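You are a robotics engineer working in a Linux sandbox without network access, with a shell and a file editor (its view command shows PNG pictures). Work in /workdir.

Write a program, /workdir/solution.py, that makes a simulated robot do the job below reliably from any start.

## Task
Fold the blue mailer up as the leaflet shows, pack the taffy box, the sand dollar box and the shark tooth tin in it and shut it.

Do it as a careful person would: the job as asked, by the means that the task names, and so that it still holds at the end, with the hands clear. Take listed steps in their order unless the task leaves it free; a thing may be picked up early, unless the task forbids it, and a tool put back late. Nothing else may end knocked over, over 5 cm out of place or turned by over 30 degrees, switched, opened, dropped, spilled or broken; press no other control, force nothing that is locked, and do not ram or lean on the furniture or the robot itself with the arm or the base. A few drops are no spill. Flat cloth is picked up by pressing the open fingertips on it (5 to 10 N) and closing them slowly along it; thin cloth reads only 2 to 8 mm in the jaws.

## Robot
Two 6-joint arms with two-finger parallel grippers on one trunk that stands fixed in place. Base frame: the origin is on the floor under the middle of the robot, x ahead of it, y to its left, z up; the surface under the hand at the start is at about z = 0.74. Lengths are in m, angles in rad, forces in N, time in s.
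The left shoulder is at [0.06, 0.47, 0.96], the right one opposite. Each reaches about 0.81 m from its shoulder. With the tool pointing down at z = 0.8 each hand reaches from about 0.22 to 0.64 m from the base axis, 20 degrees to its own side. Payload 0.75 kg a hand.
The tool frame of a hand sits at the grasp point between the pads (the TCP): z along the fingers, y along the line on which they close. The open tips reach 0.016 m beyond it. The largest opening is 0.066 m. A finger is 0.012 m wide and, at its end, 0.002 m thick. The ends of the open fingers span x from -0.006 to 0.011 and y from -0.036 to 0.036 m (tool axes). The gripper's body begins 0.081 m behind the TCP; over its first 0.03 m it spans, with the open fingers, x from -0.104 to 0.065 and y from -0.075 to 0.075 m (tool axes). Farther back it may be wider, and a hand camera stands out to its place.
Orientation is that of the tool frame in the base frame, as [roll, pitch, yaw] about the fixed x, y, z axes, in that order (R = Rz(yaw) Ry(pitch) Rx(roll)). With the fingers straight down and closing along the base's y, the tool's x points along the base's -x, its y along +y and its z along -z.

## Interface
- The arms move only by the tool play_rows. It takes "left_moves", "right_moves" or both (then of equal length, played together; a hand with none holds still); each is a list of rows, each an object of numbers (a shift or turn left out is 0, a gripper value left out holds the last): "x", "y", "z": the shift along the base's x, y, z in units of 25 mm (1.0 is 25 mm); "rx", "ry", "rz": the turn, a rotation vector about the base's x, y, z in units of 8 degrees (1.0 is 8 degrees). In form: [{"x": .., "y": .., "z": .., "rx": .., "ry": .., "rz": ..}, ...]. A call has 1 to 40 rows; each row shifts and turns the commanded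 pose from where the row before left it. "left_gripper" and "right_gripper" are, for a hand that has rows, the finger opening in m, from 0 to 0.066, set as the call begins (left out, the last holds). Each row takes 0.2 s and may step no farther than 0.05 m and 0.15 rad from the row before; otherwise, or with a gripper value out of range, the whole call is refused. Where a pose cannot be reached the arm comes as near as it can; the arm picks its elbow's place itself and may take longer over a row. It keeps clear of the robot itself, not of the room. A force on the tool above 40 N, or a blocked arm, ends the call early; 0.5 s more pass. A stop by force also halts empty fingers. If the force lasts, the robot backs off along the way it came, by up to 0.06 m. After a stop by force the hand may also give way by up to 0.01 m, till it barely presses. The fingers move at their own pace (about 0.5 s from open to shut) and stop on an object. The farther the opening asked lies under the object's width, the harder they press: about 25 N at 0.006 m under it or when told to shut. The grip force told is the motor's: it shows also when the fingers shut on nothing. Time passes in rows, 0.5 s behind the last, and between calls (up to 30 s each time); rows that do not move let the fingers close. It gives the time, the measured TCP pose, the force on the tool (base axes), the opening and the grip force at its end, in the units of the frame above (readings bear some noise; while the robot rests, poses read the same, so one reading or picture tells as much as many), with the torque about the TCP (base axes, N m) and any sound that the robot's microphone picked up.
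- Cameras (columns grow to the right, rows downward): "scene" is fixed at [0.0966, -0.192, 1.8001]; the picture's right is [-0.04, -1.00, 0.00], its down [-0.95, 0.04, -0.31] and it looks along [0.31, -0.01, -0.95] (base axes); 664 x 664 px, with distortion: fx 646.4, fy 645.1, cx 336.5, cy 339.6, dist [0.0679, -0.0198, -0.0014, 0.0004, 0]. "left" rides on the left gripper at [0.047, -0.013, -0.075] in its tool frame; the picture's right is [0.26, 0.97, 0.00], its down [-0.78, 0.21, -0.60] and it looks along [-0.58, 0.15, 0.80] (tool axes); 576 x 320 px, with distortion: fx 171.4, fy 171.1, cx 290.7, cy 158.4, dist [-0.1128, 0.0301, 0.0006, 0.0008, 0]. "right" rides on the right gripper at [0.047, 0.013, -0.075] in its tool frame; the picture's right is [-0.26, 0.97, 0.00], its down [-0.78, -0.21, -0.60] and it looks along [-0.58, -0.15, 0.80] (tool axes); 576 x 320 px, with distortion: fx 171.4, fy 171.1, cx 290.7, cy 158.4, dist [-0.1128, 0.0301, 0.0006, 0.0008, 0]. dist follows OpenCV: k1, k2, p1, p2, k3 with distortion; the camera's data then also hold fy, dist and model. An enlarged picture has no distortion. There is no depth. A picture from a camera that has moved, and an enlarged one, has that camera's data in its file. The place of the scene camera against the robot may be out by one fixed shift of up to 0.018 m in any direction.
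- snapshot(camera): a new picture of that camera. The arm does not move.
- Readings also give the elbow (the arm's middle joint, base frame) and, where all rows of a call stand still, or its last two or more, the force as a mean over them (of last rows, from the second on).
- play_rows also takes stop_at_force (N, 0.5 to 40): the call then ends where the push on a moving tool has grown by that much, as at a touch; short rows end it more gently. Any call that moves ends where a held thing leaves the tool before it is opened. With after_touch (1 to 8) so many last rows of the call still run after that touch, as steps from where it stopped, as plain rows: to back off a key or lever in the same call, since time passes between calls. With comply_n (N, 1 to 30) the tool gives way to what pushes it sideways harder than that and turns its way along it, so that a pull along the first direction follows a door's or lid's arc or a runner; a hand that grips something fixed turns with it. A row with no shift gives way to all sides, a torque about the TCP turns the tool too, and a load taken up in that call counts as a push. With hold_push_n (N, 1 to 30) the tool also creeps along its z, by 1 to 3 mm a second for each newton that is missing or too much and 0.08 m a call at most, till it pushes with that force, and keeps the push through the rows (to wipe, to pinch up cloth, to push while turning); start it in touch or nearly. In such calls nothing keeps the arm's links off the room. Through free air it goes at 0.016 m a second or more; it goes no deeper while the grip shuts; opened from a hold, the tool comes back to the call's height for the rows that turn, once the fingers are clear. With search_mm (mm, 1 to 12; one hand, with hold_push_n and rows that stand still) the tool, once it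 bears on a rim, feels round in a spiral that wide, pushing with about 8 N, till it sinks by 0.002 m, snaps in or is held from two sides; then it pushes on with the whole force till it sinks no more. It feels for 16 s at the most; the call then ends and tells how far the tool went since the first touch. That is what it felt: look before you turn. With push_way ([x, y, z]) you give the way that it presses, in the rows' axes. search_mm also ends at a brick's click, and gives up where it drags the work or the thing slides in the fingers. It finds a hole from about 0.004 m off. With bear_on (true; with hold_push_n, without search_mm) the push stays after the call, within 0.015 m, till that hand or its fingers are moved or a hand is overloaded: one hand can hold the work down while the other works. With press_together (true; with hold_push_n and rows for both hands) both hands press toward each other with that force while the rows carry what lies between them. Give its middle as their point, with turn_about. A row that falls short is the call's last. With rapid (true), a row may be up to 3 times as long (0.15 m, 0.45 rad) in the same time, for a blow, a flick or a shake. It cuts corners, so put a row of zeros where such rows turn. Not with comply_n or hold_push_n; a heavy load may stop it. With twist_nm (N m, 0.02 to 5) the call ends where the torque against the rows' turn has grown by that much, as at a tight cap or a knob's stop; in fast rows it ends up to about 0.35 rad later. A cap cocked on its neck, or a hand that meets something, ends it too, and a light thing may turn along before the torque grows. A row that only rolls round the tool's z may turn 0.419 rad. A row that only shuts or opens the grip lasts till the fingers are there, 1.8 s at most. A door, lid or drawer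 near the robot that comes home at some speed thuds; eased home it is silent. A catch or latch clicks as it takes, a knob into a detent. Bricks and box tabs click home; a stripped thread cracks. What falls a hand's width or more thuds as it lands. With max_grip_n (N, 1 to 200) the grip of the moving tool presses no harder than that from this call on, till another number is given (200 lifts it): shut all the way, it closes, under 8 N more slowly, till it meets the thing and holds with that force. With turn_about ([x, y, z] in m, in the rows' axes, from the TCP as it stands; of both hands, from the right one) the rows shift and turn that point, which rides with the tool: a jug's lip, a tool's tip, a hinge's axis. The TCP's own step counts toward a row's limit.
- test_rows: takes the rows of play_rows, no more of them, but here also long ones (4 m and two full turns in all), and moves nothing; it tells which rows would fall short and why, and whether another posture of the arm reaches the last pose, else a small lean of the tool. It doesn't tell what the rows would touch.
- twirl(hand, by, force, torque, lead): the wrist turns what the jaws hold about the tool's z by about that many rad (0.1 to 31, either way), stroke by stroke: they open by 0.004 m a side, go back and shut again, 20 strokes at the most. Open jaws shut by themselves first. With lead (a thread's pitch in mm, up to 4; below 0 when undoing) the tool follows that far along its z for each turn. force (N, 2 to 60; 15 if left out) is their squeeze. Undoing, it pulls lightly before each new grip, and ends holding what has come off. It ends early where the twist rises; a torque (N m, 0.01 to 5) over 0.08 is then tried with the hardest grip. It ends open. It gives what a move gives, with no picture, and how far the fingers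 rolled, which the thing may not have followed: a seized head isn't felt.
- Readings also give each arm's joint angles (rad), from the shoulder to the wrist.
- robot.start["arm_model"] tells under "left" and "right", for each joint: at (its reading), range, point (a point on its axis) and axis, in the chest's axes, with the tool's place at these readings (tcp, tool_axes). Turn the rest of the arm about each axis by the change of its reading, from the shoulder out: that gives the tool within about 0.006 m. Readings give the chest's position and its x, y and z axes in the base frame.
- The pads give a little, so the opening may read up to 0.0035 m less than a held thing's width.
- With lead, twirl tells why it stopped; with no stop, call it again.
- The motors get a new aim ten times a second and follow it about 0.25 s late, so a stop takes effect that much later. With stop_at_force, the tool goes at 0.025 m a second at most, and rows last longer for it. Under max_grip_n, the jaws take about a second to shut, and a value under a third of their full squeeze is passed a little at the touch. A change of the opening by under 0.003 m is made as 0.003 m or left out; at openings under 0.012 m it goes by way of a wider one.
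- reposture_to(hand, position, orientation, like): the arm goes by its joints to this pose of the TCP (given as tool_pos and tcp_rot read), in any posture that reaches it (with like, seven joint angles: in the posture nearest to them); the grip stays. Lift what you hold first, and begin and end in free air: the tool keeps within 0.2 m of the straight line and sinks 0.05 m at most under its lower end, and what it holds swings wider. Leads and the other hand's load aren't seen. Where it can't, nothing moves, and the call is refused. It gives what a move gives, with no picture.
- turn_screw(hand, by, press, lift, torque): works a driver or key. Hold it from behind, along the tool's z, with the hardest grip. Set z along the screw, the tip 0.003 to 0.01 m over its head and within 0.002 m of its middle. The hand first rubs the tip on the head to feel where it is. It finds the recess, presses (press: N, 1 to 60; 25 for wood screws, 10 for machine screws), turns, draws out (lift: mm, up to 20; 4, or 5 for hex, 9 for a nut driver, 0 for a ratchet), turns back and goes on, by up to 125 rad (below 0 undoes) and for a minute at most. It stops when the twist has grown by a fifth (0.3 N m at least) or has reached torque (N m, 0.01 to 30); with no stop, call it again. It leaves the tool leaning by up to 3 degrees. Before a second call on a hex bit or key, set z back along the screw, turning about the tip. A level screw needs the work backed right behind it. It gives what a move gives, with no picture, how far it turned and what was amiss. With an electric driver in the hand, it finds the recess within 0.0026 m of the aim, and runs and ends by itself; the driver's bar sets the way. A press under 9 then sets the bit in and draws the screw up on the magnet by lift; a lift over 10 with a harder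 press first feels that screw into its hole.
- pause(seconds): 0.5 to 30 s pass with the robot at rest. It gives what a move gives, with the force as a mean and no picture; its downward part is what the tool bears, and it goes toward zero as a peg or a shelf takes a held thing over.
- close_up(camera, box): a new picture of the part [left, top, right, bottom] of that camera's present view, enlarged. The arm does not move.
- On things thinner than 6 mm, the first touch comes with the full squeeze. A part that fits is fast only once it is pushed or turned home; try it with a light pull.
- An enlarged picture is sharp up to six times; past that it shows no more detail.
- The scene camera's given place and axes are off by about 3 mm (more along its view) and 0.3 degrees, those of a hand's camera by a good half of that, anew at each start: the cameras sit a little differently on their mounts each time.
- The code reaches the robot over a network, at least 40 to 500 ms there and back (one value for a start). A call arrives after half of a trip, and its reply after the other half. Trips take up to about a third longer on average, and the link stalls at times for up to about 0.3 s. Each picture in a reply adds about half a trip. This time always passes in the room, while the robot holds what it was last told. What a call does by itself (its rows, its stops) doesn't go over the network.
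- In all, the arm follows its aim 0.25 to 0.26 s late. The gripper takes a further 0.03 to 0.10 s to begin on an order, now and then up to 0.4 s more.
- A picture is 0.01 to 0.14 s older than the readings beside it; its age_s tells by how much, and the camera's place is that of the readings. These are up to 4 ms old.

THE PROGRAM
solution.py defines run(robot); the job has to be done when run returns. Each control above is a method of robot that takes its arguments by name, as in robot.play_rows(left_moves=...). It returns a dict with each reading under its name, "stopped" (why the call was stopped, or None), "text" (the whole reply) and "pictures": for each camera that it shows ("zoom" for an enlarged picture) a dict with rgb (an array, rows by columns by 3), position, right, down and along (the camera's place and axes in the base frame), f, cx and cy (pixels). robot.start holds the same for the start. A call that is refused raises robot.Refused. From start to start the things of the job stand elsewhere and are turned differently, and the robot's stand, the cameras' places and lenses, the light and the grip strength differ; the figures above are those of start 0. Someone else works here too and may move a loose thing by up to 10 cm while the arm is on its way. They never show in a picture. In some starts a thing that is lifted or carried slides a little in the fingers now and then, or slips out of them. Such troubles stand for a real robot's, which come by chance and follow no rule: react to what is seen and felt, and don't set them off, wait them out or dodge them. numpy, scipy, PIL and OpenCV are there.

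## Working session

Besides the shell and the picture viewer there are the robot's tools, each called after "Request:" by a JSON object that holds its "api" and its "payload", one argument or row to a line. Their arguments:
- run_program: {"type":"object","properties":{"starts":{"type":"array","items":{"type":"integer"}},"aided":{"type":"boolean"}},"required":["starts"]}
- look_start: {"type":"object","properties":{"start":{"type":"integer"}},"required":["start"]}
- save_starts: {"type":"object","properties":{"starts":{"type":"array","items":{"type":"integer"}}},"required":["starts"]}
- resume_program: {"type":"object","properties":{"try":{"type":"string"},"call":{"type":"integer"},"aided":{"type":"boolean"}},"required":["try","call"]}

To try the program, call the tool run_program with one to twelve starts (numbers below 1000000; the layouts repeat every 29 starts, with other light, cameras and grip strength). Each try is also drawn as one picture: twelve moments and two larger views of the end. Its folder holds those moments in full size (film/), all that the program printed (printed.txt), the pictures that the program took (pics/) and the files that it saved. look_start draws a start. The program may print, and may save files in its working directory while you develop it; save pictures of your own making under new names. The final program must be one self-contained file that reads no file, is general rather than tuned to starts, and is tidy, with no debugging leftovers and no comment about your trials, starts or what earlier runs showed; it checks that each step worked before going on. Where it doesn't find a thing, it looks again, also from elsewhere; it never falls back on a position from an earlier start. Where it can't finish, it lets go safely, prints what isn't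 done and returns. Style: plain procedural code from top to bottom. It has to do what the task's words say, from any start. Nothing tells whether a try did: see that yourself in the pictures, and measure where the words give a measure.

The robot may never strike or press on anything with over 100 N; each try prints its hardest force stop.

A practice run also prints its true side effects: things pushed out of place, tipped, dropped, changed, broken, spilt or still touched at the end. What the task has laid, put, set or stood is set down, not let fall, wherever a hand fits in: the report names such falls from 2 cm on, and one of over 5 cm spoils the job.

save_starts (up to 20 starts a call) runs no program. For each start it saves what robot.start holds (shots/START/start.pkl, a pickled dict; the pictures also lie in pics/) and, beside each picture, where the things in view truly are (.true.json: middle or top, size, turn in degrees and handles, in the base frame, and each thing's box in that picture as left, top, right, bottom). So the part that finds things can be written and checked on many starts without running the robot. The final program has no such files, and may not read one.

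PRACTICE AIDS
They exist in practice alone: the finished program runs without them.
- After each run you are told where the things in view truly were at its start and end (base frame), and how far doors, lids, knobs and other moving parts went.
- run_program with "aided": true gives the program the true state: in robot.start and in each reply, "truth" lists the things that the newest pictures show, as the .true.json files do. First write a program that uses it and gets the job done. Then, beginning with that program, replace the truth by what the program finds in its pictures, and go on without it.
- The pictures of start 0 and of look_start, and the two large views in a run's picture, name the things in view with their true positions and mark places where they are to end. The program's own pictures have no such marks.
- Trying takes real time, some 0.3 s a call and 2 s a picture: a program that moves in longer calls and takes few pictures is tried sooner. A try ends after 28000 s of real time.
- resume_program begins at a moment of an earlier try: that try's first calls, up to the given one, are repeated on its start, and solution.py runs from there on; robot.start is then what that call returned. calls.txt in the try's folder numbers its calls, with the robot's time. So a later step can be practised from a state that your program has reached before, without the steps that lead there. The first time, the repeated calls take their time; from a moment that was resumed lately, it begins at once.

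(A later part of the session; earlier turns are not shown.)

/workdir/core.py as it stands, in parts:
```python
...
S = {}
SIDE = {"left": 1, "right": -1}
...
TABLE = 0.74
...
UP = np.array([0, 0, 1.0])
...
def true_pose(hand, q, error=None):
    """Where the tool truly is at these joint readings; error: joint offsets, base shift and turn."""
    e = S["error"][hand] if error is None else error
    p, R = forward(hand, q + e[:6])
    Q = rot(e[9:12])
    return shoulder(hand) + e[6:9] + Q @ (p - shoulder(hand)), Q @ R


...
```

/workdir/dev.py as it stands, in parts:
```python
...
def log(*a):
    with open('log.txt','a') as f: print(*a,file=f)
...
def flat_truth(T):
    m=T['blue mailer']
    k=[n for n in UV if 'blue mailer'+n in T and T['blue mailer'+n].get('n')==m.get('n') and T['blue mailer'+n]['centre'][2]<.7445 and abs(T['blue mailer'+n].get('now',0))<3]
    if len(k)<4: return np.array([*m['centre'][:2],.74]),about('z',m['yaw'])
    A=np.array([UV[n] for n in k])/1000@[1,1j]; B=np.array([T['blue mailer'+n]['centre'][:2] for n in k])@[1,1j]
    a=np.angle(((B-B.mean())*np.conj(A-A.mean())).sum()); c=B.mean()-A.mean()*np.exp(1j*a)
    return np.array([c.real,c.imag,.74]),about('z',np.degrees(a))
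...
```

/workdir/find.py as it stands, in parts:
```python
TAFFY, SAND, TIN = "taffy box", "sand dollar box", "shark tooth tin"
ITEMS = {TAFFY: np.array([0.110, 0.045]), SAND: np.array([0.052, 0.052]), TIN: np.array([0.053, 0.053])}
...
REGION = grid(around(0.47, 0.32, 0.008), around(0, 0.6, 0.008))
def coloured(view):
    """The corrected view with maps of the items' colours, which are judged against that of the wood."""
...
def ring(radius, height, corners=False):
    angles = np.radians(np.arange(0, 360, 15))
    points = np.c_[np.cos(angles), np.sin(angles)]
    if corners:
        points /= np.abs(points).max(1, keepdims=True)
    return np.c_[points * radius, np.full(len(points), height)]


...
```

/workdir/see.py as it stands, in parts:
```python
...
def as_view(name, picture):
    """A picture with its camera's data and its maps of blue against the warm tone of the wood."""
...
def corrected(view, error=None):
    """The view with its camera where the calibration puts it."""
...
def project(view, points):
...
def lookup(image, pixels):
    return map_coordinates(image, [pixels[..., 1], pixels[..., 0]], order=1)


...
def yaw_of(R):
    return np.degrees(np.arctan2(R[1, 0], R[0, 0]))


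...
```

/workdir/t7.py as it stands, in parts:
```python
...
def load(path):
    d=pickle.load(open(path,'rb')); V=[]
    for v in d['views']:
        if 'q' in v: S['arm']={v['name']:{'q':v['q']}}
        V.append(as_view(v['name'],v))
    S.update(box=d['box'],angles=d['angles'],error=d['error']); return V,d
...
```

```bash
cd /workdir && sed -n '1,/CKPT laying/p' runs/053_start9/log.txt | cut -c1-130; sed -n '/STEP shutting/,$p' runs/053_start9/log.txt | cut -c1-130; for s in 0 9; do echo; grep -E "FAIL|UPSET|NOT DONE|STOP|SHORT|held|pried|carried| at \[" runs/053_start$s/log.txt | cut -c1-150; done
```

```text
STEP finding the things
cal box(0 0 y0) 0.26 0.013 [70, 74, 82, 89, 98]
  taffy box err [-0.  2.] y0
  sand dollar box err [ 2. -0.] y2
  shark tooth tin err [-1. -2.] y0
CKPT finding the things 72 t=119
STEP setting the shark tooth tin aside
  shark tooth tin seen [-3. -2.  0.] err [ 2. -0.] y0
   gripped r tip [289  75   5] d [ 1  0 -1] F [1 1 5] w52 box(0 -0 y0)  
  shark tooth tin seen [ 2. -0.  0.] err [ 2. -1.] y0
CKPT setting the shark tooth tin aside 88 t=147
STEP setting the sand dollar box aside
  sand dollar box seen [0. 0. 0.] err [ 2. -0.] y0
   gripped r tip [240 161   6] d [0 0 0] F [  7 -12   2] w51 box(-0 0 y0)  
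  sand dollar box seen [ 2. -1. -0.] err [ 3. -1.] y0
CKPT setting the sand dollar box aside 104 t=172
STEP setting the taffy box aside
  taffy box seen [-2. -9.  0.] err [ 2. 10.] y0
  SHORT call 110 left  row 1 (row 1: joint 6 at its end (1 is at the shoulder); short by 0.007 m and 0.017 rad)
  taffy box seen [ 74. -15.  -0.] err [-2.  2.] y0
  taffy box seen [-3. -8.  0.] err [ 1. 10.] y0
  SHORT call 125 left  row 15 (row 15: joint 6 at its end (1 is at the shoulder); short by 0.004 m and 0.087 rad)
  taffy box seen None NOT FOUND
  taffy box seen [-3. -8.  0.] err [ 2. 10.] y0
  SHORT call 150 left  row 15 (row 15: joint 6 at its end (1 is at the shoulder); short by 0.004 m and 0.105 rad)
  taffy box seen None NOT FOUND
UPSET setting the taffy box aside taffy box can't be grasped
  SHORT call 154 left  row 2 (row 2: joint 6 at its end (1 is at the shoulder); short by 0.034 m and 0.017 rad)
  LOOK 12  err(-0.3 0.3 y0.2) moved 0 mis [0.001] 
STEP setting the taffy box aside
CKPT setting the taffy box aside 174 t=322
STEP laying the blank out
  LOOK 13  err(-0.4 0.2 y0.2) moved 0 mis [0.001] 
  LOOK 14  err(-0.3 0.2 y0.3) moved 0 mis [0.009] 
  LOOK 15  err(-0.3 0.4 y0.2) moved 11 mis [0.079 0.009] 
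  LOOK 16  err(-0.2 0.5 y0.2) moved 0 mis [0.014] 
  LOOK 17  err(-0.0 0.0 y-0.5) moved 11 mis [0.012] 
  LOOK 18  err(-0.2 0.4 y0.3) moved 0 mis [0.004] 
  LOOK 19  err(0.2 0.4 y0.2) moved 34 mis [0.155 0.013] 
  LOOK 20  err(-0.0 0.4 y0.2) moved 0 mis [0.009] 
  LOOK 21  err(-0.0 1.1 y-1.5) moved 14 mis [0.019] 
  LOOK 22  err(0.5 0.5 y0.3) moved 1 mis [0.005] 
  LOOK 23  err(0.6 0.4 y0.2) moved 10 mis [0.012] 
  LOOK 24  err(0.6 0.5 y0.2) moved 0 mis [0.009] 
  LOOK 25  err(0.5 0.4 y0.2) moved 7 mis [0.008] 
  LOOK 26  err(0.5 0.5 y0.2) moved 0 mis [0.013] 
  LOOK 27  err(0.6 0.5 y0.2) moved 5 mis [0.013] 
UPSET laying the blank out the blank doesn't slide
  LOOK 28  err(0.7 0.4 y0.2) moved 0 mis [0.004] 
STEP laying the blank out
  LOOK 29  err(0.7 0.5 y0.2) moved 0 mis [0.003] 
  LOOK 30  err(0.7 0.6 y0.2) moved 0 mis [0.01] 
  LOOK 31  err(0.6 0.3 y0.2) moved 5 mis [0.013] 
CKPT laying the blank out 301 t=470
STEP shutting the lid
  LOOK 64  err(-0.1 -0.3 y0.4) moved 0 mis [0.134 0.134] F=89(-0) lFE=76(-13) rFE=84(-6) B=89(+0) Lid=-28(+0) lBE=76(-14) rBE=84(-
   holding r tip [85  1 60] d [ 3  1 -1] F [-2  3 19] w12 box(-0 -0 y0)  
   lid l tip [ -1 -31  68] d [-1  1 -2] F [1 2 8] w0 box(-0 -0 y0)  Lid=85 Tuck=55
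   up l tip [  0  45 145] d [ 0  1 -2] F [-11 -12   0] w0 box(-0 -0 y0)  Lid=51
  LOOK 65  err(0.2 -0.5 y0.7) moved 0 mis [0.046] Lid=50(-1) Tuck=53(-0) F=89(-1) lFE=75(-14) rFE=83(-6) B=92(+1) Lid=50(-1) lBE=8
   tuck143/52 l tip [ 26 -63 108] d [ 1  1 -1] F [18  7 -2] w57 box(0 -0 y1)  
   tuck135/76 l tip [ 25 -51 108] d [ 0  0 -4] F [-15  -9   0] w57 box(0 -0 y1)  Tuck=76
   tuck138/90 l tip [ 25 -44  96] d [ 0  3 -4] F [ 2 -2  4] w57 box(0 -0 y1)  Tuck=98
   tuck141/103 l tip [ 24 -42  85] d [-1  1 -5] F [-13 -11   4] w58 box(0 -0 y1)  Lid=59 Tuck=109
   tuck143/116 l tip [ 24 -35  81] d [-1  1 -3] F [-17 -15   4] w58 box(0 -0 y-0)  B=86 Lid=65 Tuck=116
   tuck150/116 l tip [ 25 -36  71] d [ 0  3 -1] F [-2 -6  4] w58 box(0 1 y-0)  Lid=71
   tuck157/114 l tip [ 25 -38  60] d [ 0  3 -2] F [ 4 -4  5] w58 box(0 1 y-0)  Lid=77
   lid82 l tip [24  3 81] d [-1  5 -1] F [18 10 -2] w57 box(0 1 y-0)  B=89 Lid=70 Tuck=101
   lid80 l tip [20  1 81] d [-5 13  1] F [14 11 -1] w57 box(0 1 y-0)  F=86
   lid72 l tip [19  1 82] d [-6 21 10] F [ 8  8 16] w56 box(0 1 y-0)  
   lid64 l tip [19  1 82] d [-6 23 18] F [ 0  5 27] w56 box(0 1 y-0)  
   lid59 l tip [20  2 82] d [-5 24 23] F [-2  4 31] w55 box(0 1 y-0)  
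   off l tip [ 17 -24 148] d [ 1  1 -3] F [ 2  2 -6] w57 box(0 1 y-0)  F=88
  LOOK 66  err(0.2 -0.0 y0.3) moved 1 mis [0.019] Lid=68(-1) Tuck=104(+2) F=89(+1) lFE=76(-14) rFE=83(-6) B=90(+1) Lid=68(-1) lBE=
NOT DONE shutting the lid
STEP shutting the lid
  LOOK 67  err(0.2 -0.1 y0.2) moved 0 mis [0.042] F=89(+0) lFE=76(-13) rFE=83(-6) B=90(+1) Lid=68(-1) lBE=75(-14) rBE=84(-5) Tuck=
   holding r tip [85  1 59] d [ 3  1 -2] F [-3  5 17] w12 box(-1 -0 y0)  
   tuck159/101 l tip [ 27 -46  58] d [2 2 1] F [ 3 -1  6] w57 box(0 -0 y0)  Lid=92 Tuck=88
   tuck135/76 l tip [ 22 -43 106] d [-3  8 -7] F [ 2  1 -6] w57 box(0 -0 y0)  
   tuck138/90 l tip [ 19 -33  96] d [-6 15 -4] F [2 1 5] w57 box(0 -0 y0)  
   tuck141/103 l tip [ 15 -24  85] d [-10  19  -5] F [-13  -7   1] w57 box(0 -0 y0)  
   tuck143/116 l tip [ 13 -10  84] d [-12  26   0] F [-15  -7   1] w57 box(0 -0 y0)  
   tuck150/116 l tip [ 14 -15  72] d [-11  23  -1] F [2 1 4] w57 box(0 -0 y0)  
   tuck157/114 l tip [ 16 -21  60] d [-9 19 -2] F [4 1 5] w57 box(0 -0 y0)  
   lid82 l tip [22  5 79] d [-3  7 -3] F [16 10 -2] w57 box(0 -0 y0)  
   lid80 l tip [20  2 80] d [-5 14  0] F [16 12 -2] w56 box(0 -0 y0)  F=86
   lid72 l tip [20  2 80] d [-5 22  8] F [ 8  8 16] w56 box(0 -1 y0)  
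   lid64 l tip [21  2 81] d [-4 24 17] F [ 4  6 26] w55 box(0 -1 y0)  
   lid59 l tip [21  3 81] d [-4 25 22] F [-6  2 31] w55 box(0 -1 y0)  
   off l tip [ 17 -23 145] d [ 0  1 -4] F [ 2  1 -6] w57 box(0 -1 y0)  F=89
  LOOK 68  err(-0.2 0.3 y0.4) moved 2 mis [0.014] Lid=91(-0) Tuck=85(-3) F=89(+0) lFE=75(-14) rFE=84(-6) B=92(+1) Lid=91(-0) lBE=7
CKPT shutting the lid 740 t=1409

UPSET setting the shark tooth tin aside shark tooth tin is not in the fingers
  SHORT call 139 left  row 21 (row 21: joint 4 at its end (1 is at the shoulder); short by 0.002 m and 0.052 rad)
UPSET laying the blank out the blank doesn't slide
   pried r tip [ -21 -103   27] d [ 1 -3 -6] F [ -1 -15  -7] w66 box(1 1 y1)  F=27
   held r tip [-22 -10  26] d [ 0  0 -5] F [-2 -4 11] w35 box(1 2 y1)  F=150 lFE=-42 rFE=-42
  LOOK 36 FAIL err(0.2 0.3 y0.3) moved 0 mis [0.015] F=89(-0) lFE=-1(+19) rFE=-19(+1)
   pried l tip [ -5 226  94] d [ -5 -10   0] F [ 2  4 -5] w66 box(0 -0 y1)  B=12 Lid=24 Tuck=6
   held l tip [-4  7 27] d [-4 -3 -5] F [ 0  4 15] w0 box(-0 1 y1)  B=153 Lid=-55 lBE=-52 rBE=-52
   carried r tip [-30 -63  30] d [ 0 -2 -2] F [14 -6  3] w2 box(-1 -2 y1)  
   pried l tip [-188  -22   47] d [4 0 3] F [-9 -2  2] w66 box(1 -1 y-0)  lI=40 lT=11
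  LOOK 47 FAIL err(0.1 -1.0 y0.1) moved 4 mis [0.018] lO=90(+1) lI=90(-6) F=89(-0) lFE=76(-13) rFE=93(+0) B=90(+1) Lid=-25(-1) lBE=76(-13) rBE=71(-15)
   pried r tip [182 -26  42] d [-9 -4 -2] F [ 3  1 -7] w66 box(-0 -1 y0)  rI=22 rO=12 rT=18
  LOOK 51 FAIL err(-0.9 -0.5 y0.0) moved 1 mis [0.005] F=88(-1) lFE=75(-14) rFE=69(-20) B=90(+1) Lid=-26(-1) lBE=83(-6) rBE=82(-8)
  LOOK 54 FAIL err(-1.6 -0.5 y0.6) moved 1 mis [0.043] F=88(-1) lFE=89(-0) rFE=69(-21) B=88(-2) Lid=-18(+4) lBE=64(-25) rBE=70(-20) Tuck=56(-3)
  LOOK 56 FAIL err(0.2 -0.6 y0.3) moved 1 mis [0.043] F=89(-1) lFE=89(-0) rFE=83(-7) B=90(+1) Lid=-30(-1) lBE=69(-21) rBE=82(-7) Tuck=56(-3) lW=96(+1)
  taffy box at [ 8. -2. 11.] yaw 0 tilt 0
  sand dollar box at [-32.  -3.  27.] yaw 0 tilt 0
  shark tooth tin at [28. -2. 27.] yaw 19 tilt 0
NOT DONE shutting the lid
  LOOK 68 FAIL err(-0.2 -0.8 y0.6) moved 2 mis [0.014] Lid=91(-0) Tuck=85(-3) F=89(-0) lFE=75(-14) rFE=83(-6) B=92(+1) Lid=91(-0) lBE=74(-16) rBE=84(-

  SHORT call 110 left  row 1 (row 1: joint 6 at its end (1 is at the shoulder); short by 0.007 m and 0.017 rad)
  SHORT call 125 left  row 15 (row 15: joint 6 at its end (1 is at the shoulder); short by 0.004 m and 0.087 rad)
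  SHORT call 150 left  row 15 (row 15: joint 6 at its end (1 is at the shoulder); short by 0.004 m and 0.105 rad)
UPSET setting the taffy box aside taffy box can't be grasped
  SHORT call 154 left  row 2 (row 2: joint 6 at its end (1 is at the shoulder); short by 0.034 m and 0.017 rad)
UPSET laying the blank out the blank doesn't slide
   pried r tip [-22 -99  32] d [ 0  1 -2] F [  0 -12  -6] w66 box(1 2 y0)  F=32
   held r tip [-22 -12  30] d [ 0 -2 -2] F [-1 -4 12] w35 box(1 2 y1)  F=145 lFE=-25 rFE=-25
   pried l tip [  2 235  94] d [2 0 1] F [ 2  7 -4] w66 box(1 -0 y-0)  B=10 Lid=20 Tuck=7
   held l tip [-4  8 27] d [-4 -1 -5] F [-3  8 15] w0 box(1 -1 y-0)  B=151 Lid=-52 lBE=-45 rBE=-45
   carried r tip [-28 -63  32] d [ 2 -1  0] F [14 -5  3] w2 box(1 -0 y0)  
   pried l tip [-190  -21   45] d [2 1 1] F [-6 -1 -3] w66 box(0 -1 y-0)  lI=33 lT=14
  LOOK 48 FAIL err(-0.4 0.1 y0.3) moved 1 mis [0.061 0.062] F=84(-4) lFE=67(-22) rFE=90(-0) B=89(+1) Lid=-24(-1) lBE=72(-17) rBE=78(-6)
   pried r tip [189 -20  45] d [-2  2  2] F [ 7  1 -2] w66 box(-1 0 y0)  rI=33 rT=17
  LOOK 50 FAIL err(-0.8 0.1 y-0.0) moved 0 mis [0.008] F=88(-1) lFE=89(-0) rFE=84(-5) B=90(+1) Lid=-25(-1) lBE=68(-22) rBE=84(-6)
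  LOOK 53 FAIL err(-0.8 0.3 y-0.1) moved 0 mis [0.051 0.051] F=89(-0) lFE=89(-0) rFE=70(-19) B=88(-1) Lid=-19(+2) lBE=64(-25) rBE=71(-18) Tuck=58(-2)
  LOOK 55 FAIL err(-0.2 -0.7 y0.5) moved 0 mis [0.049] F=89(-1) lFE=89(-0) rFE=83(-6) B=90(+1) Lid=-29(-1) lBE=70(-19) rBE=83(-6) Tuck=59(-1) lW=98(+1
  taffy box at [ 1. -1. 11.] yaw 0 tilt 0
  sand dollar box at [-28.  -1.  27.] yaw 0 tilt 0
  shark tooth tin at [30. -1. 27.] yaw -12 tilt 0
NOT DONE shutting the lid
```

```bash
cd /workdir && cat > t11.py <<'EOF'
import sys,glob,pickle
for f in ('core.py','dev.py','see.py','find.py','act.py'): exec(open(f).read())
for run in sys.argv[1:]:
    print(run)
    for f in sorted(glob.glob(run+'/v*_look.pkl'))[:24]:
        d=pickle.load(open(f,'rb'))
        if d['angles']: break
        c,M=flat_truth(d['truth']); c=c-d['gauge']
        print(f[-12:-9],'prior',d['box'][0][:2].round(3),round(yaw_of(d['box'][1])),'true',c[:2].round(3),round(yaw_of(M)), 'hands',[ (true_pose(v['name'],v['q'],d['error'][v['name']])[0]).round(3) for v in d['views'][:2]])
EOF
python3 t11.py runs/053_start219 runs/053_start9; ls runs/053_start9/pics | wc -l; du -sh runs/053_start9; df -h /workdir | tail -1
```

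```text
runs/053_start219
v08 prior [ 0.364 -0.012] -85 true [ 0.364 -0.012] -85 hands [array([0.391, 0.259, 0.991]), array([ 0.388, -0.261,  0.987])]
v09 prior [ 0.364 -0.012] -85 true [ 0.364 -0.012] -85 hands [array([0.435, 0.099, 0.82 ]), array([ 0.293, -0.124,  0.82 ])]
v10 prior [0.36 0.03] -43 true [0.374 0.029] -55 hands [array([0.338, 0.16 , 0.821]), array([ 0.379, -0.101,  0.819])]
v11 prior [0.374 0.029] -55 true [0.373 0.029] -55 hands [array([0.378, 0.159, 0.82 ]), array([ 0.368, -0.104,  0.819])]
v12 prior [0.36 0.03] -27 true [0.372 0.035] -36 hands [array([0.304, 0.148, 0.822]), array([ 0.413, -0.09 ,  0.819])]
v13 prior [0.372 0.035] -36 true [0.372 0.035] -36 hands [array([0.414, 0.19 , 0.819]), array([ 0.32 , -0.034,  0.819])]
v14 prior [ 0.39 -0.04] 0 true [ 0.384 -0.021] -19 hands [array([0.33 , 0.111, 0.819]), array([ 0.386, -0.13 ,  0.82 ])]
v15 prior [ 0.384 -0.021] -19 true [ 0.384 -0.021] -19 hands [array([0.418, 0.074, 0.819]), array([ 0.356, -0.103,  0.819])]
v16 prior [ 0.39 -0.04] 0 true [ 0.387 -0.034] -10 hands [array([0.388, 0.058, 0.819]), array([ 0.386, -0.127,  0.82 ])]
v17 prior [ 0.388 -0.034] -10 true [ 0.387 -0.035] -10 hands [array([0.405, 0.062, 0.819]), array([ 0.371, -0.119,  0.82 ])]
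v18 prior [ 0.39 -0.04] 0 true [ 0.394 -0.043] -4 hands [array([0.387, 0.054, 0.818]), array([ 0.389, -0.129,  0.821])]
v19 prior [ 0.395 -0.043] -4 true [ 0.394 -0.043] -4 hands [array([0.377, 0.   , 0.832]), array([ 0.39 , -0.128,  0.824])]
v20 prior [ 0.395 -0.043] -4 true [ 0.395 -0.043] -4 hands [array([ 0.378, -0.001,  0.754]), array([ 0.369, -0.128,  0.81 ])]
v21 prior [ 0.395 -0.043] -4 true [ 0.395 -0.042] -4 hands [array([0.381, 0.032, 0.891]), array([ 0.366, -0.135,  0.907])]
runs/053_start9
v12 prior [0.361 0.029] -91 true [0.361 0.029] -91 hands [array([0.388, 0.259, 0.987]), array([ 0.389, -0.26 ,  0.985])]
v13 prior [0.361 0.029] -91 true [0.361 0.029] -91 hands [array([0.389, 0.261, 0.986]), array([ 0.391, -0.26 ,  0.988])]
v14 prior [0.361 0.029] -91 true [0.361 0.029] -91 hands [array([0.443, 0.132, 0.819]), array([ 0.279, -0.073,  0.822])]
v15 prior [0.36 0.03] -46 true [0.35  0.033] -60 hands [array([0.343, 0.162, 0.822]), array([ 0.378, -0.102,  0.821])]
v16 prior [0.349 0.032] -60 true [0.35  0.032] -60 hands [array([0.367, 0.162, 0.821]), array([ 0.332, -0.098,  0.821])]
v17 prior [0.36 0.03] -30 true [0.35  0.028] -42 hands [array([0.311, 0.152, 0.822]), array([ 0.411, -0.095,  0.821])]
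v18 prior [0.35  0.027] -42 true [0.349 0.028] -42 hands [array([0.404, 0.179, 0.82 ]), array([ 0.292, -0.036,  0.82 ])]
v19 prior [ 0.39 -0.04] 0 true [ 0.363 -0.019] -26 hands [array([0.334, 0.112, 0.822]), array([ 0.39 , -0.128,  0.824])]
v20 prior [ 0.362 -0.02 ] -26 true [ 0.363 -0.019] -26 hands [array([0.375, 0.141, 0.82 ]), array([ 0.326, -0.096,  0.822])]
v21 prior [ 0.39 -0.04] 0 true [ 0.376 -0.038] -14 hands [array([0.332, 0.11 , 0.821]), array([ 0.392, -0.128,  0.823])]
v22 prior [ 0.376 -0.039] -12 true [ 0.376 -0.038] -14 hands [array([0.396, 0.059, 0.819]), array([ 0.359, -0.122,  0.821])]
v23 prior [ 0.39 -0.04] 0 true [ 0.381 -0.037] -9 hands [array([0.39 , 0.062, 0.819]), array([ 0.387, -0.124,  0.821])]
v24 prior [ 0.38  -0.038] -9 true [ 0.381 -0.037] -9 hands [array([0.395, 0.061, 0.819]), array([ 0.366, -0.12 ,  0.821])]
v25 prior [ 0.39 -0.04] 0 true [ 0.384 -0.037] -6 hands [array([0.392, 0.063, 0.82 ]), array([ 0.388, -0.124,  0.823])]
v26 prior [ 0.383 -0.038] -7 true [ 0.384 -0.037] -6 hands [array([0.395, 0.061, 0.82 ]), array([ 0.375, -0.122,  0.822])]
v27 prior [ 0.39 -0.04] 0 true [ 0.386 -0.038] -4 hands [array([0.391, 0.061, 0.82 ]), array([ 0.391, -0.127,  0.822])]
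v28 prior [ 0.385 -0.039] -4 true [ 0.386 -0.039] -4 hands [array([0.388, 0.261, 0.987]), array([ 0.389, -0.261,  0.989])]
v29 prior [ 0.385 -0.039] -4 true [ 0.386 -0.039] -4 hands [array([0.388, 0.261, 0.987]), array([ 0.388, -0.261,  0.989])]
v30 prior [ 0.385 -0.039] -4 true [ 0.386 -0.038] -4 hands [array([0.392, 0.059, 0.82 ]), array([ 0.378, -0.124,  0.821])]
v31 prior [ 0.39 -0.04] 0 true [ 0.386 -0.038] -3 hands [array([0.389, 0.063, 0.82 ]), array([ 0.388, -0.128,  0.822])]
v32 prior [ 0.385 -0.038] -3 true [ 0.386 -0.038] -3 hands [array([0.367, 0.005, 0.833]), array([ 0.388, -0.126,  0.825])]
v33 prior [ 0.385 -0.038] -3 true [ 0.386 -0.038] -3 hands [array([0.369, 0.004, 0.755]), array([ 0.362, -0.124,  0.811])]
v34 prior [ 0.386 -0.039] -3 true [ 0.387 -0.037] -3 hands [array([0.369, 0.039, 0.891]), array([ 0.36 , -0.131,  0.911])]
430
325M	runs/053_start9
/dev/vda        252G  3.3G   78G   5% /
```

View /workdir/runs/053_start9/film.png

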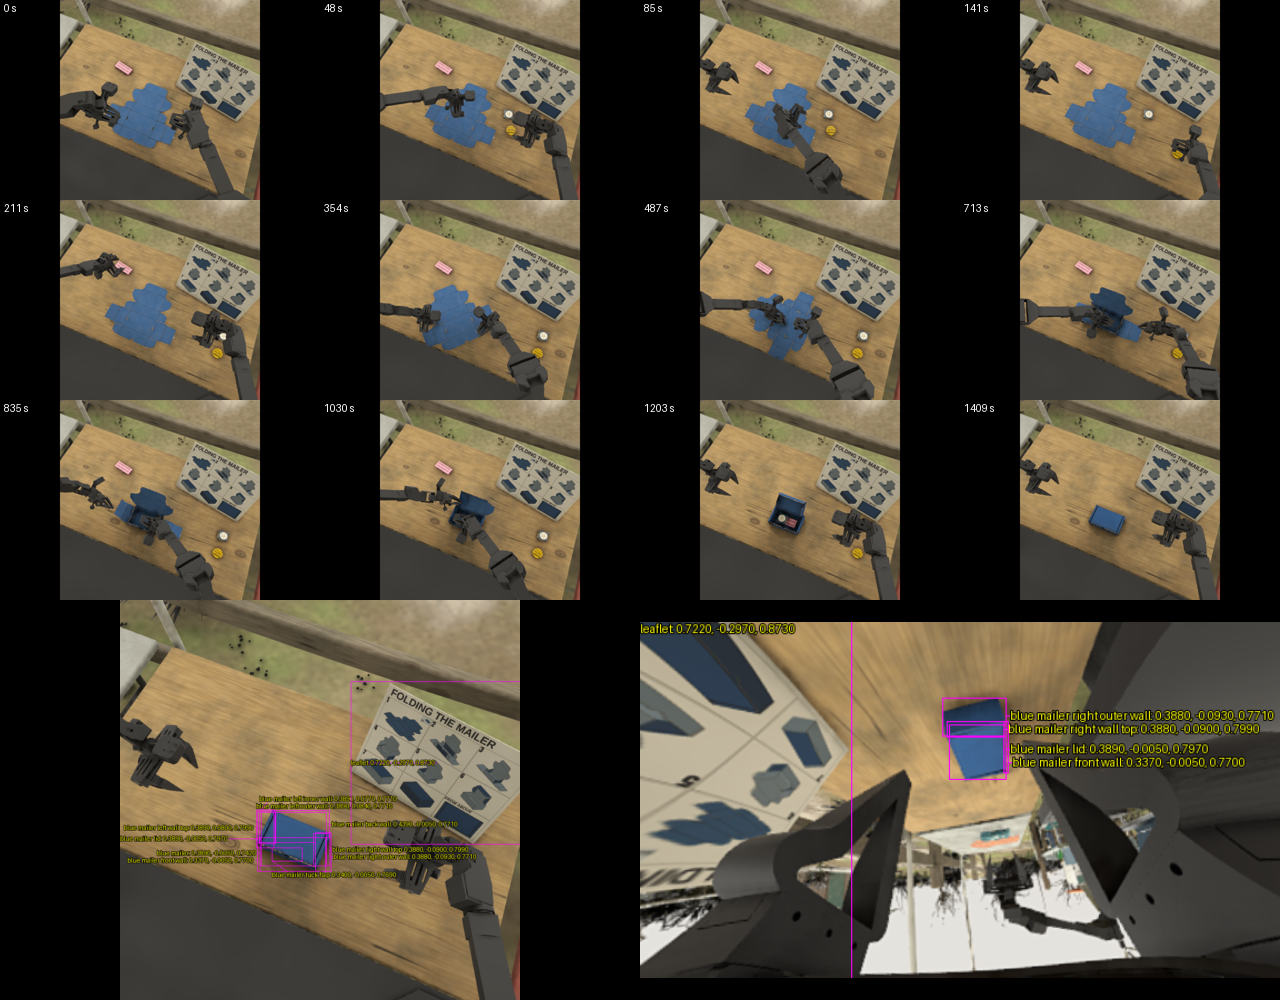

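```bash
cd /workdir && cat > t12.py <<'EOF'
# montage of saved looks with the model drawn: t12.py out.png size files...
import sys,glob,pickle
for f in ('core.py','dev.py','see.py','find.py','act.py'): exec(open(f).read())
def load(f):
    d=pickle.load(open(f,'rb')); S.update(error=d['error'],box=d['box'],angles=d['angles'],arm={h:{'q':np.array([0,0,1.,0,1,0])} for h in SIDE},gauge=d['gauge'])
    d['views']=[dict(as_view(v['name'],v),**({'q':v['q']} if 'q' in v else {})) for v in d['views']]; return d
if __name__=='__main__':
    size=float(sys.argv[1]); rows=[]
    for f in sys.argv[2:]:
        d=load(f); row=[]
        for v in d['views'][:3]:
            v=corrected(v); P=S['box'][0]+.04*UP; q=project(v,P); h=size/2*v['f']/np.linalg.norm(P-v['position']); k=130/h
            row.append(cv2.warpAffine(v['rgb'],np.array([[k,0,130-k*q[0]],[0,k,130-k*q[1]]]),(260,260),flags=cv2.INTER_CUBIC))
        rows.append(np.hstack(row))
    if len(rows)%2: rows.append(rows[0]*0)
    cv2.imwrite('m0.png',np.vstack([np.hstack(rows[i:i+2]) for i in range(0,len(rows),2)])[:,:,::-1])
EOF
grep -B1 " at \[" runs/053_start*/log.txt | grep LOOK | cut -c1-40; python3 t12.py .3 runs/053_start219/v{45,49}_look.pkl runs/053_start0/v{59,63}_look.pkl runs/053_start9/v{59,63}_look.pkl
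```

```text
runs/053_start0/log.txt-  LOOK 59  err(0
runs/053_start0/log.txt-  LOOK 61  err(0
runs/053_start0/log.txt-  LOOK 63  err(0
runs/053_start219/log.txt-  LOOK 45  err
runs/053_start219/log.txt-  LOOK 47  err
runs/053_start219/log.txt-  LOOK 49  err
runs/053_start9/log.txt-  LOOK 59  err(0
runs/053_start9/log.txt-  LOOK 61  err(0
runs/053_start9/log.txt-  LOOK 63  err(-
```

View /workdir/m0.png

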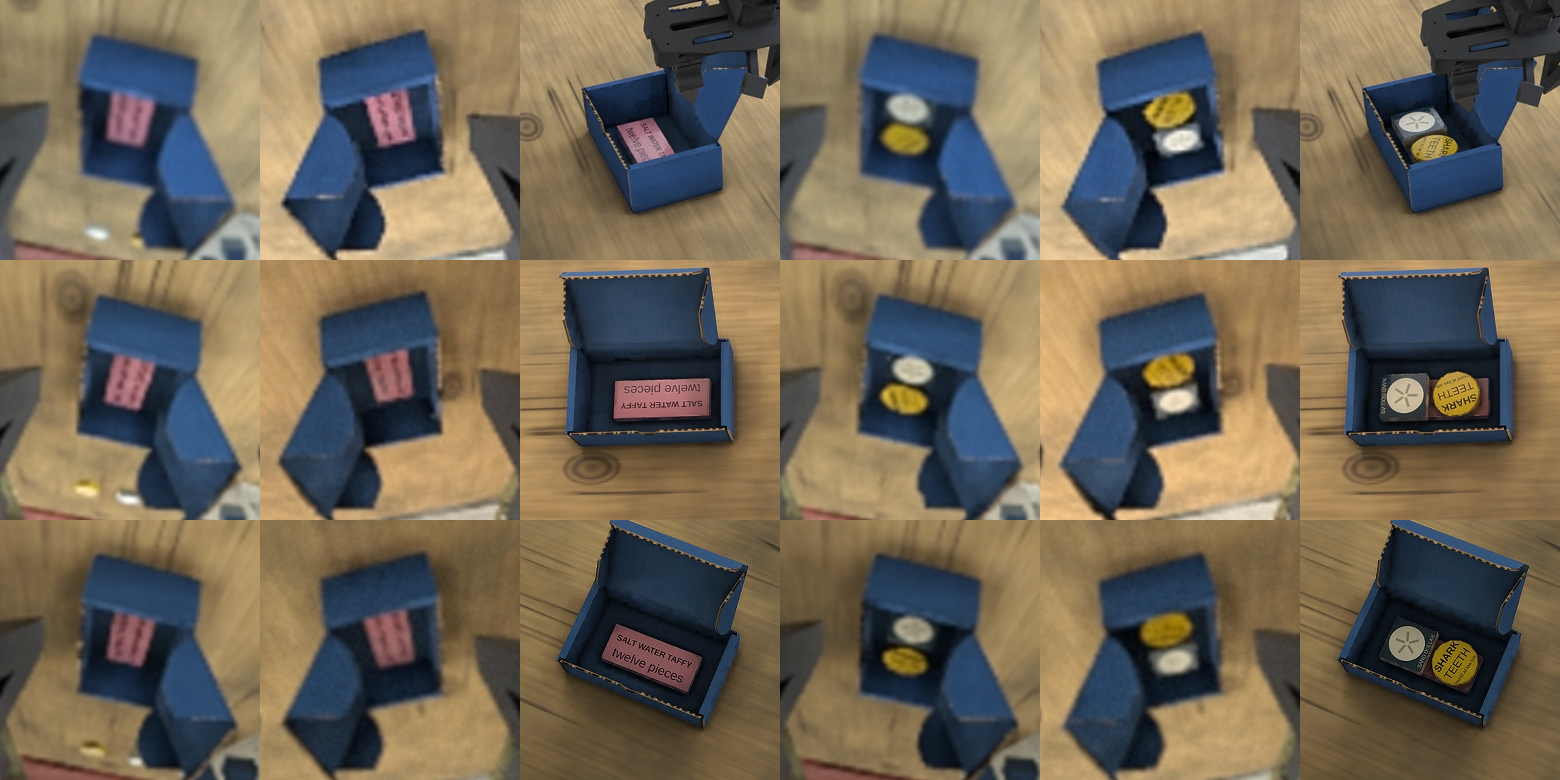

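```bash
cd /workdir && cat > t13.py <<'EOF'
from t12 import *
import t12
for f in sys.argv[1:]:
    d=load(f); out=[]
    for name in ITEMS:
        t=d['truth'].get(name)
        if not t: continue
        c=np.array(t['centre'])-d['gauge']; 
        if np.linalg.norm(c[:2]-S['box'][0][:2])>.08 or (name==TAFFY and f==last): continue
        for v in d['views']:
            v=coloured(v); colour=np.log(cv2.GaussianBlur(v["rgb"], (0, 0), 0.7).astype(np.float32) + 5)
            px=project(v,np.c_[REGION,np.full(len(REGION),TABLE)]); px=px[lookup(v['tone'],px)<-.13].astype(int); wood=np.median(colour[px[:,1],px[:,0]],0)
            q=project(v,np.r_[c[:2],t['centre'][2]+.008]+ring(.012,0)).astype(int); r,l,b=np.median(colour[q[:,1],q[:,0]]-wood,0)
            key={TAFFY:'pink',SAND:'cream',TIN:'yellow'}[name]
            out.append('%s %s l%.2f r%.2f b%.2f m%.2f'%(name[:2],v['name'][0],l,r-l,b-l,v[key][q[:,1],q[:,0]].mean()))
    print(f[5:17],' | '.join(out))
EOF
sed -i 's/ or (name==TAFFY and f==last)/ or (name==TAFFY and int(f[-11:-9]) in (49,63))/' t13.py; python3 t13.py runs/053_start219/v{45,49}_look.pkl runs/053_start0/v{59,63}_look.pkl runs/053_start9/v{59,63}_look.pkl
```

```text
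053_start219 ta l l-0.43 r0.29 b0.40 m1.00 | ta r l-0.44 r0.26 b0.38 m0.96 | ta s l-0.07 r0.09 b0.37 m1.00
053_start219 sa l l0.20 r-0.12 b0.18 m0.62 | sa r l0.24 r-0.13 b0.20 m0.86 | sa s l0.32 r-0.12 b0.23 m0.88 | sh l l-0.08 r0.04 b-1.03 m1.00 | sh r l-0.25 r0.05 b-1.10 m1.00 | sh s l0.07 r0.00 b-0.30 m0.95
053_start0/v ta l l-0.36 r0.28 b0.40 m0.99 | ta r l-0.51 r0.26 b0.36 m0.91 | ta s l-0.19 r0.17 b0.40 m0.90
053_start0/v sa l l0.20 r-0.12 b0.20 m0.69 | sa r l0.27 r-0.13 b0.22 m0.99 | sa s l0.27 r-0.13 b0.21 m0.82 | sh l l-0.04 r0.04 b-1.07 m1.00 | sh r l-0.20 r0.04 b-1.22 m1.00 | sh s l0.05 r0.01 b-0.60 m1.00
053_start9/v ta l l-0.48 r0.32 b0.42 m0.96 | ta r l-0.43 r0.29 b0.38 m0.99 | ta s l-0.24 r0.24 b0.41 m0.83
053_start9/v sa l l0.25 r-0.12 b0.20 m0.87 | sa r l0.24 r-0.12 b0.21 m0.78 | sa s l0.25 r-0.13 b0.21 m0.75 | sh l l-0.13 r0.05 b-1.17 m1.00 | sh r l-0.20 r0.06 b-1.61 m1.00 | sh s l-0.00 r0.00 b-1.04 m1.00
```

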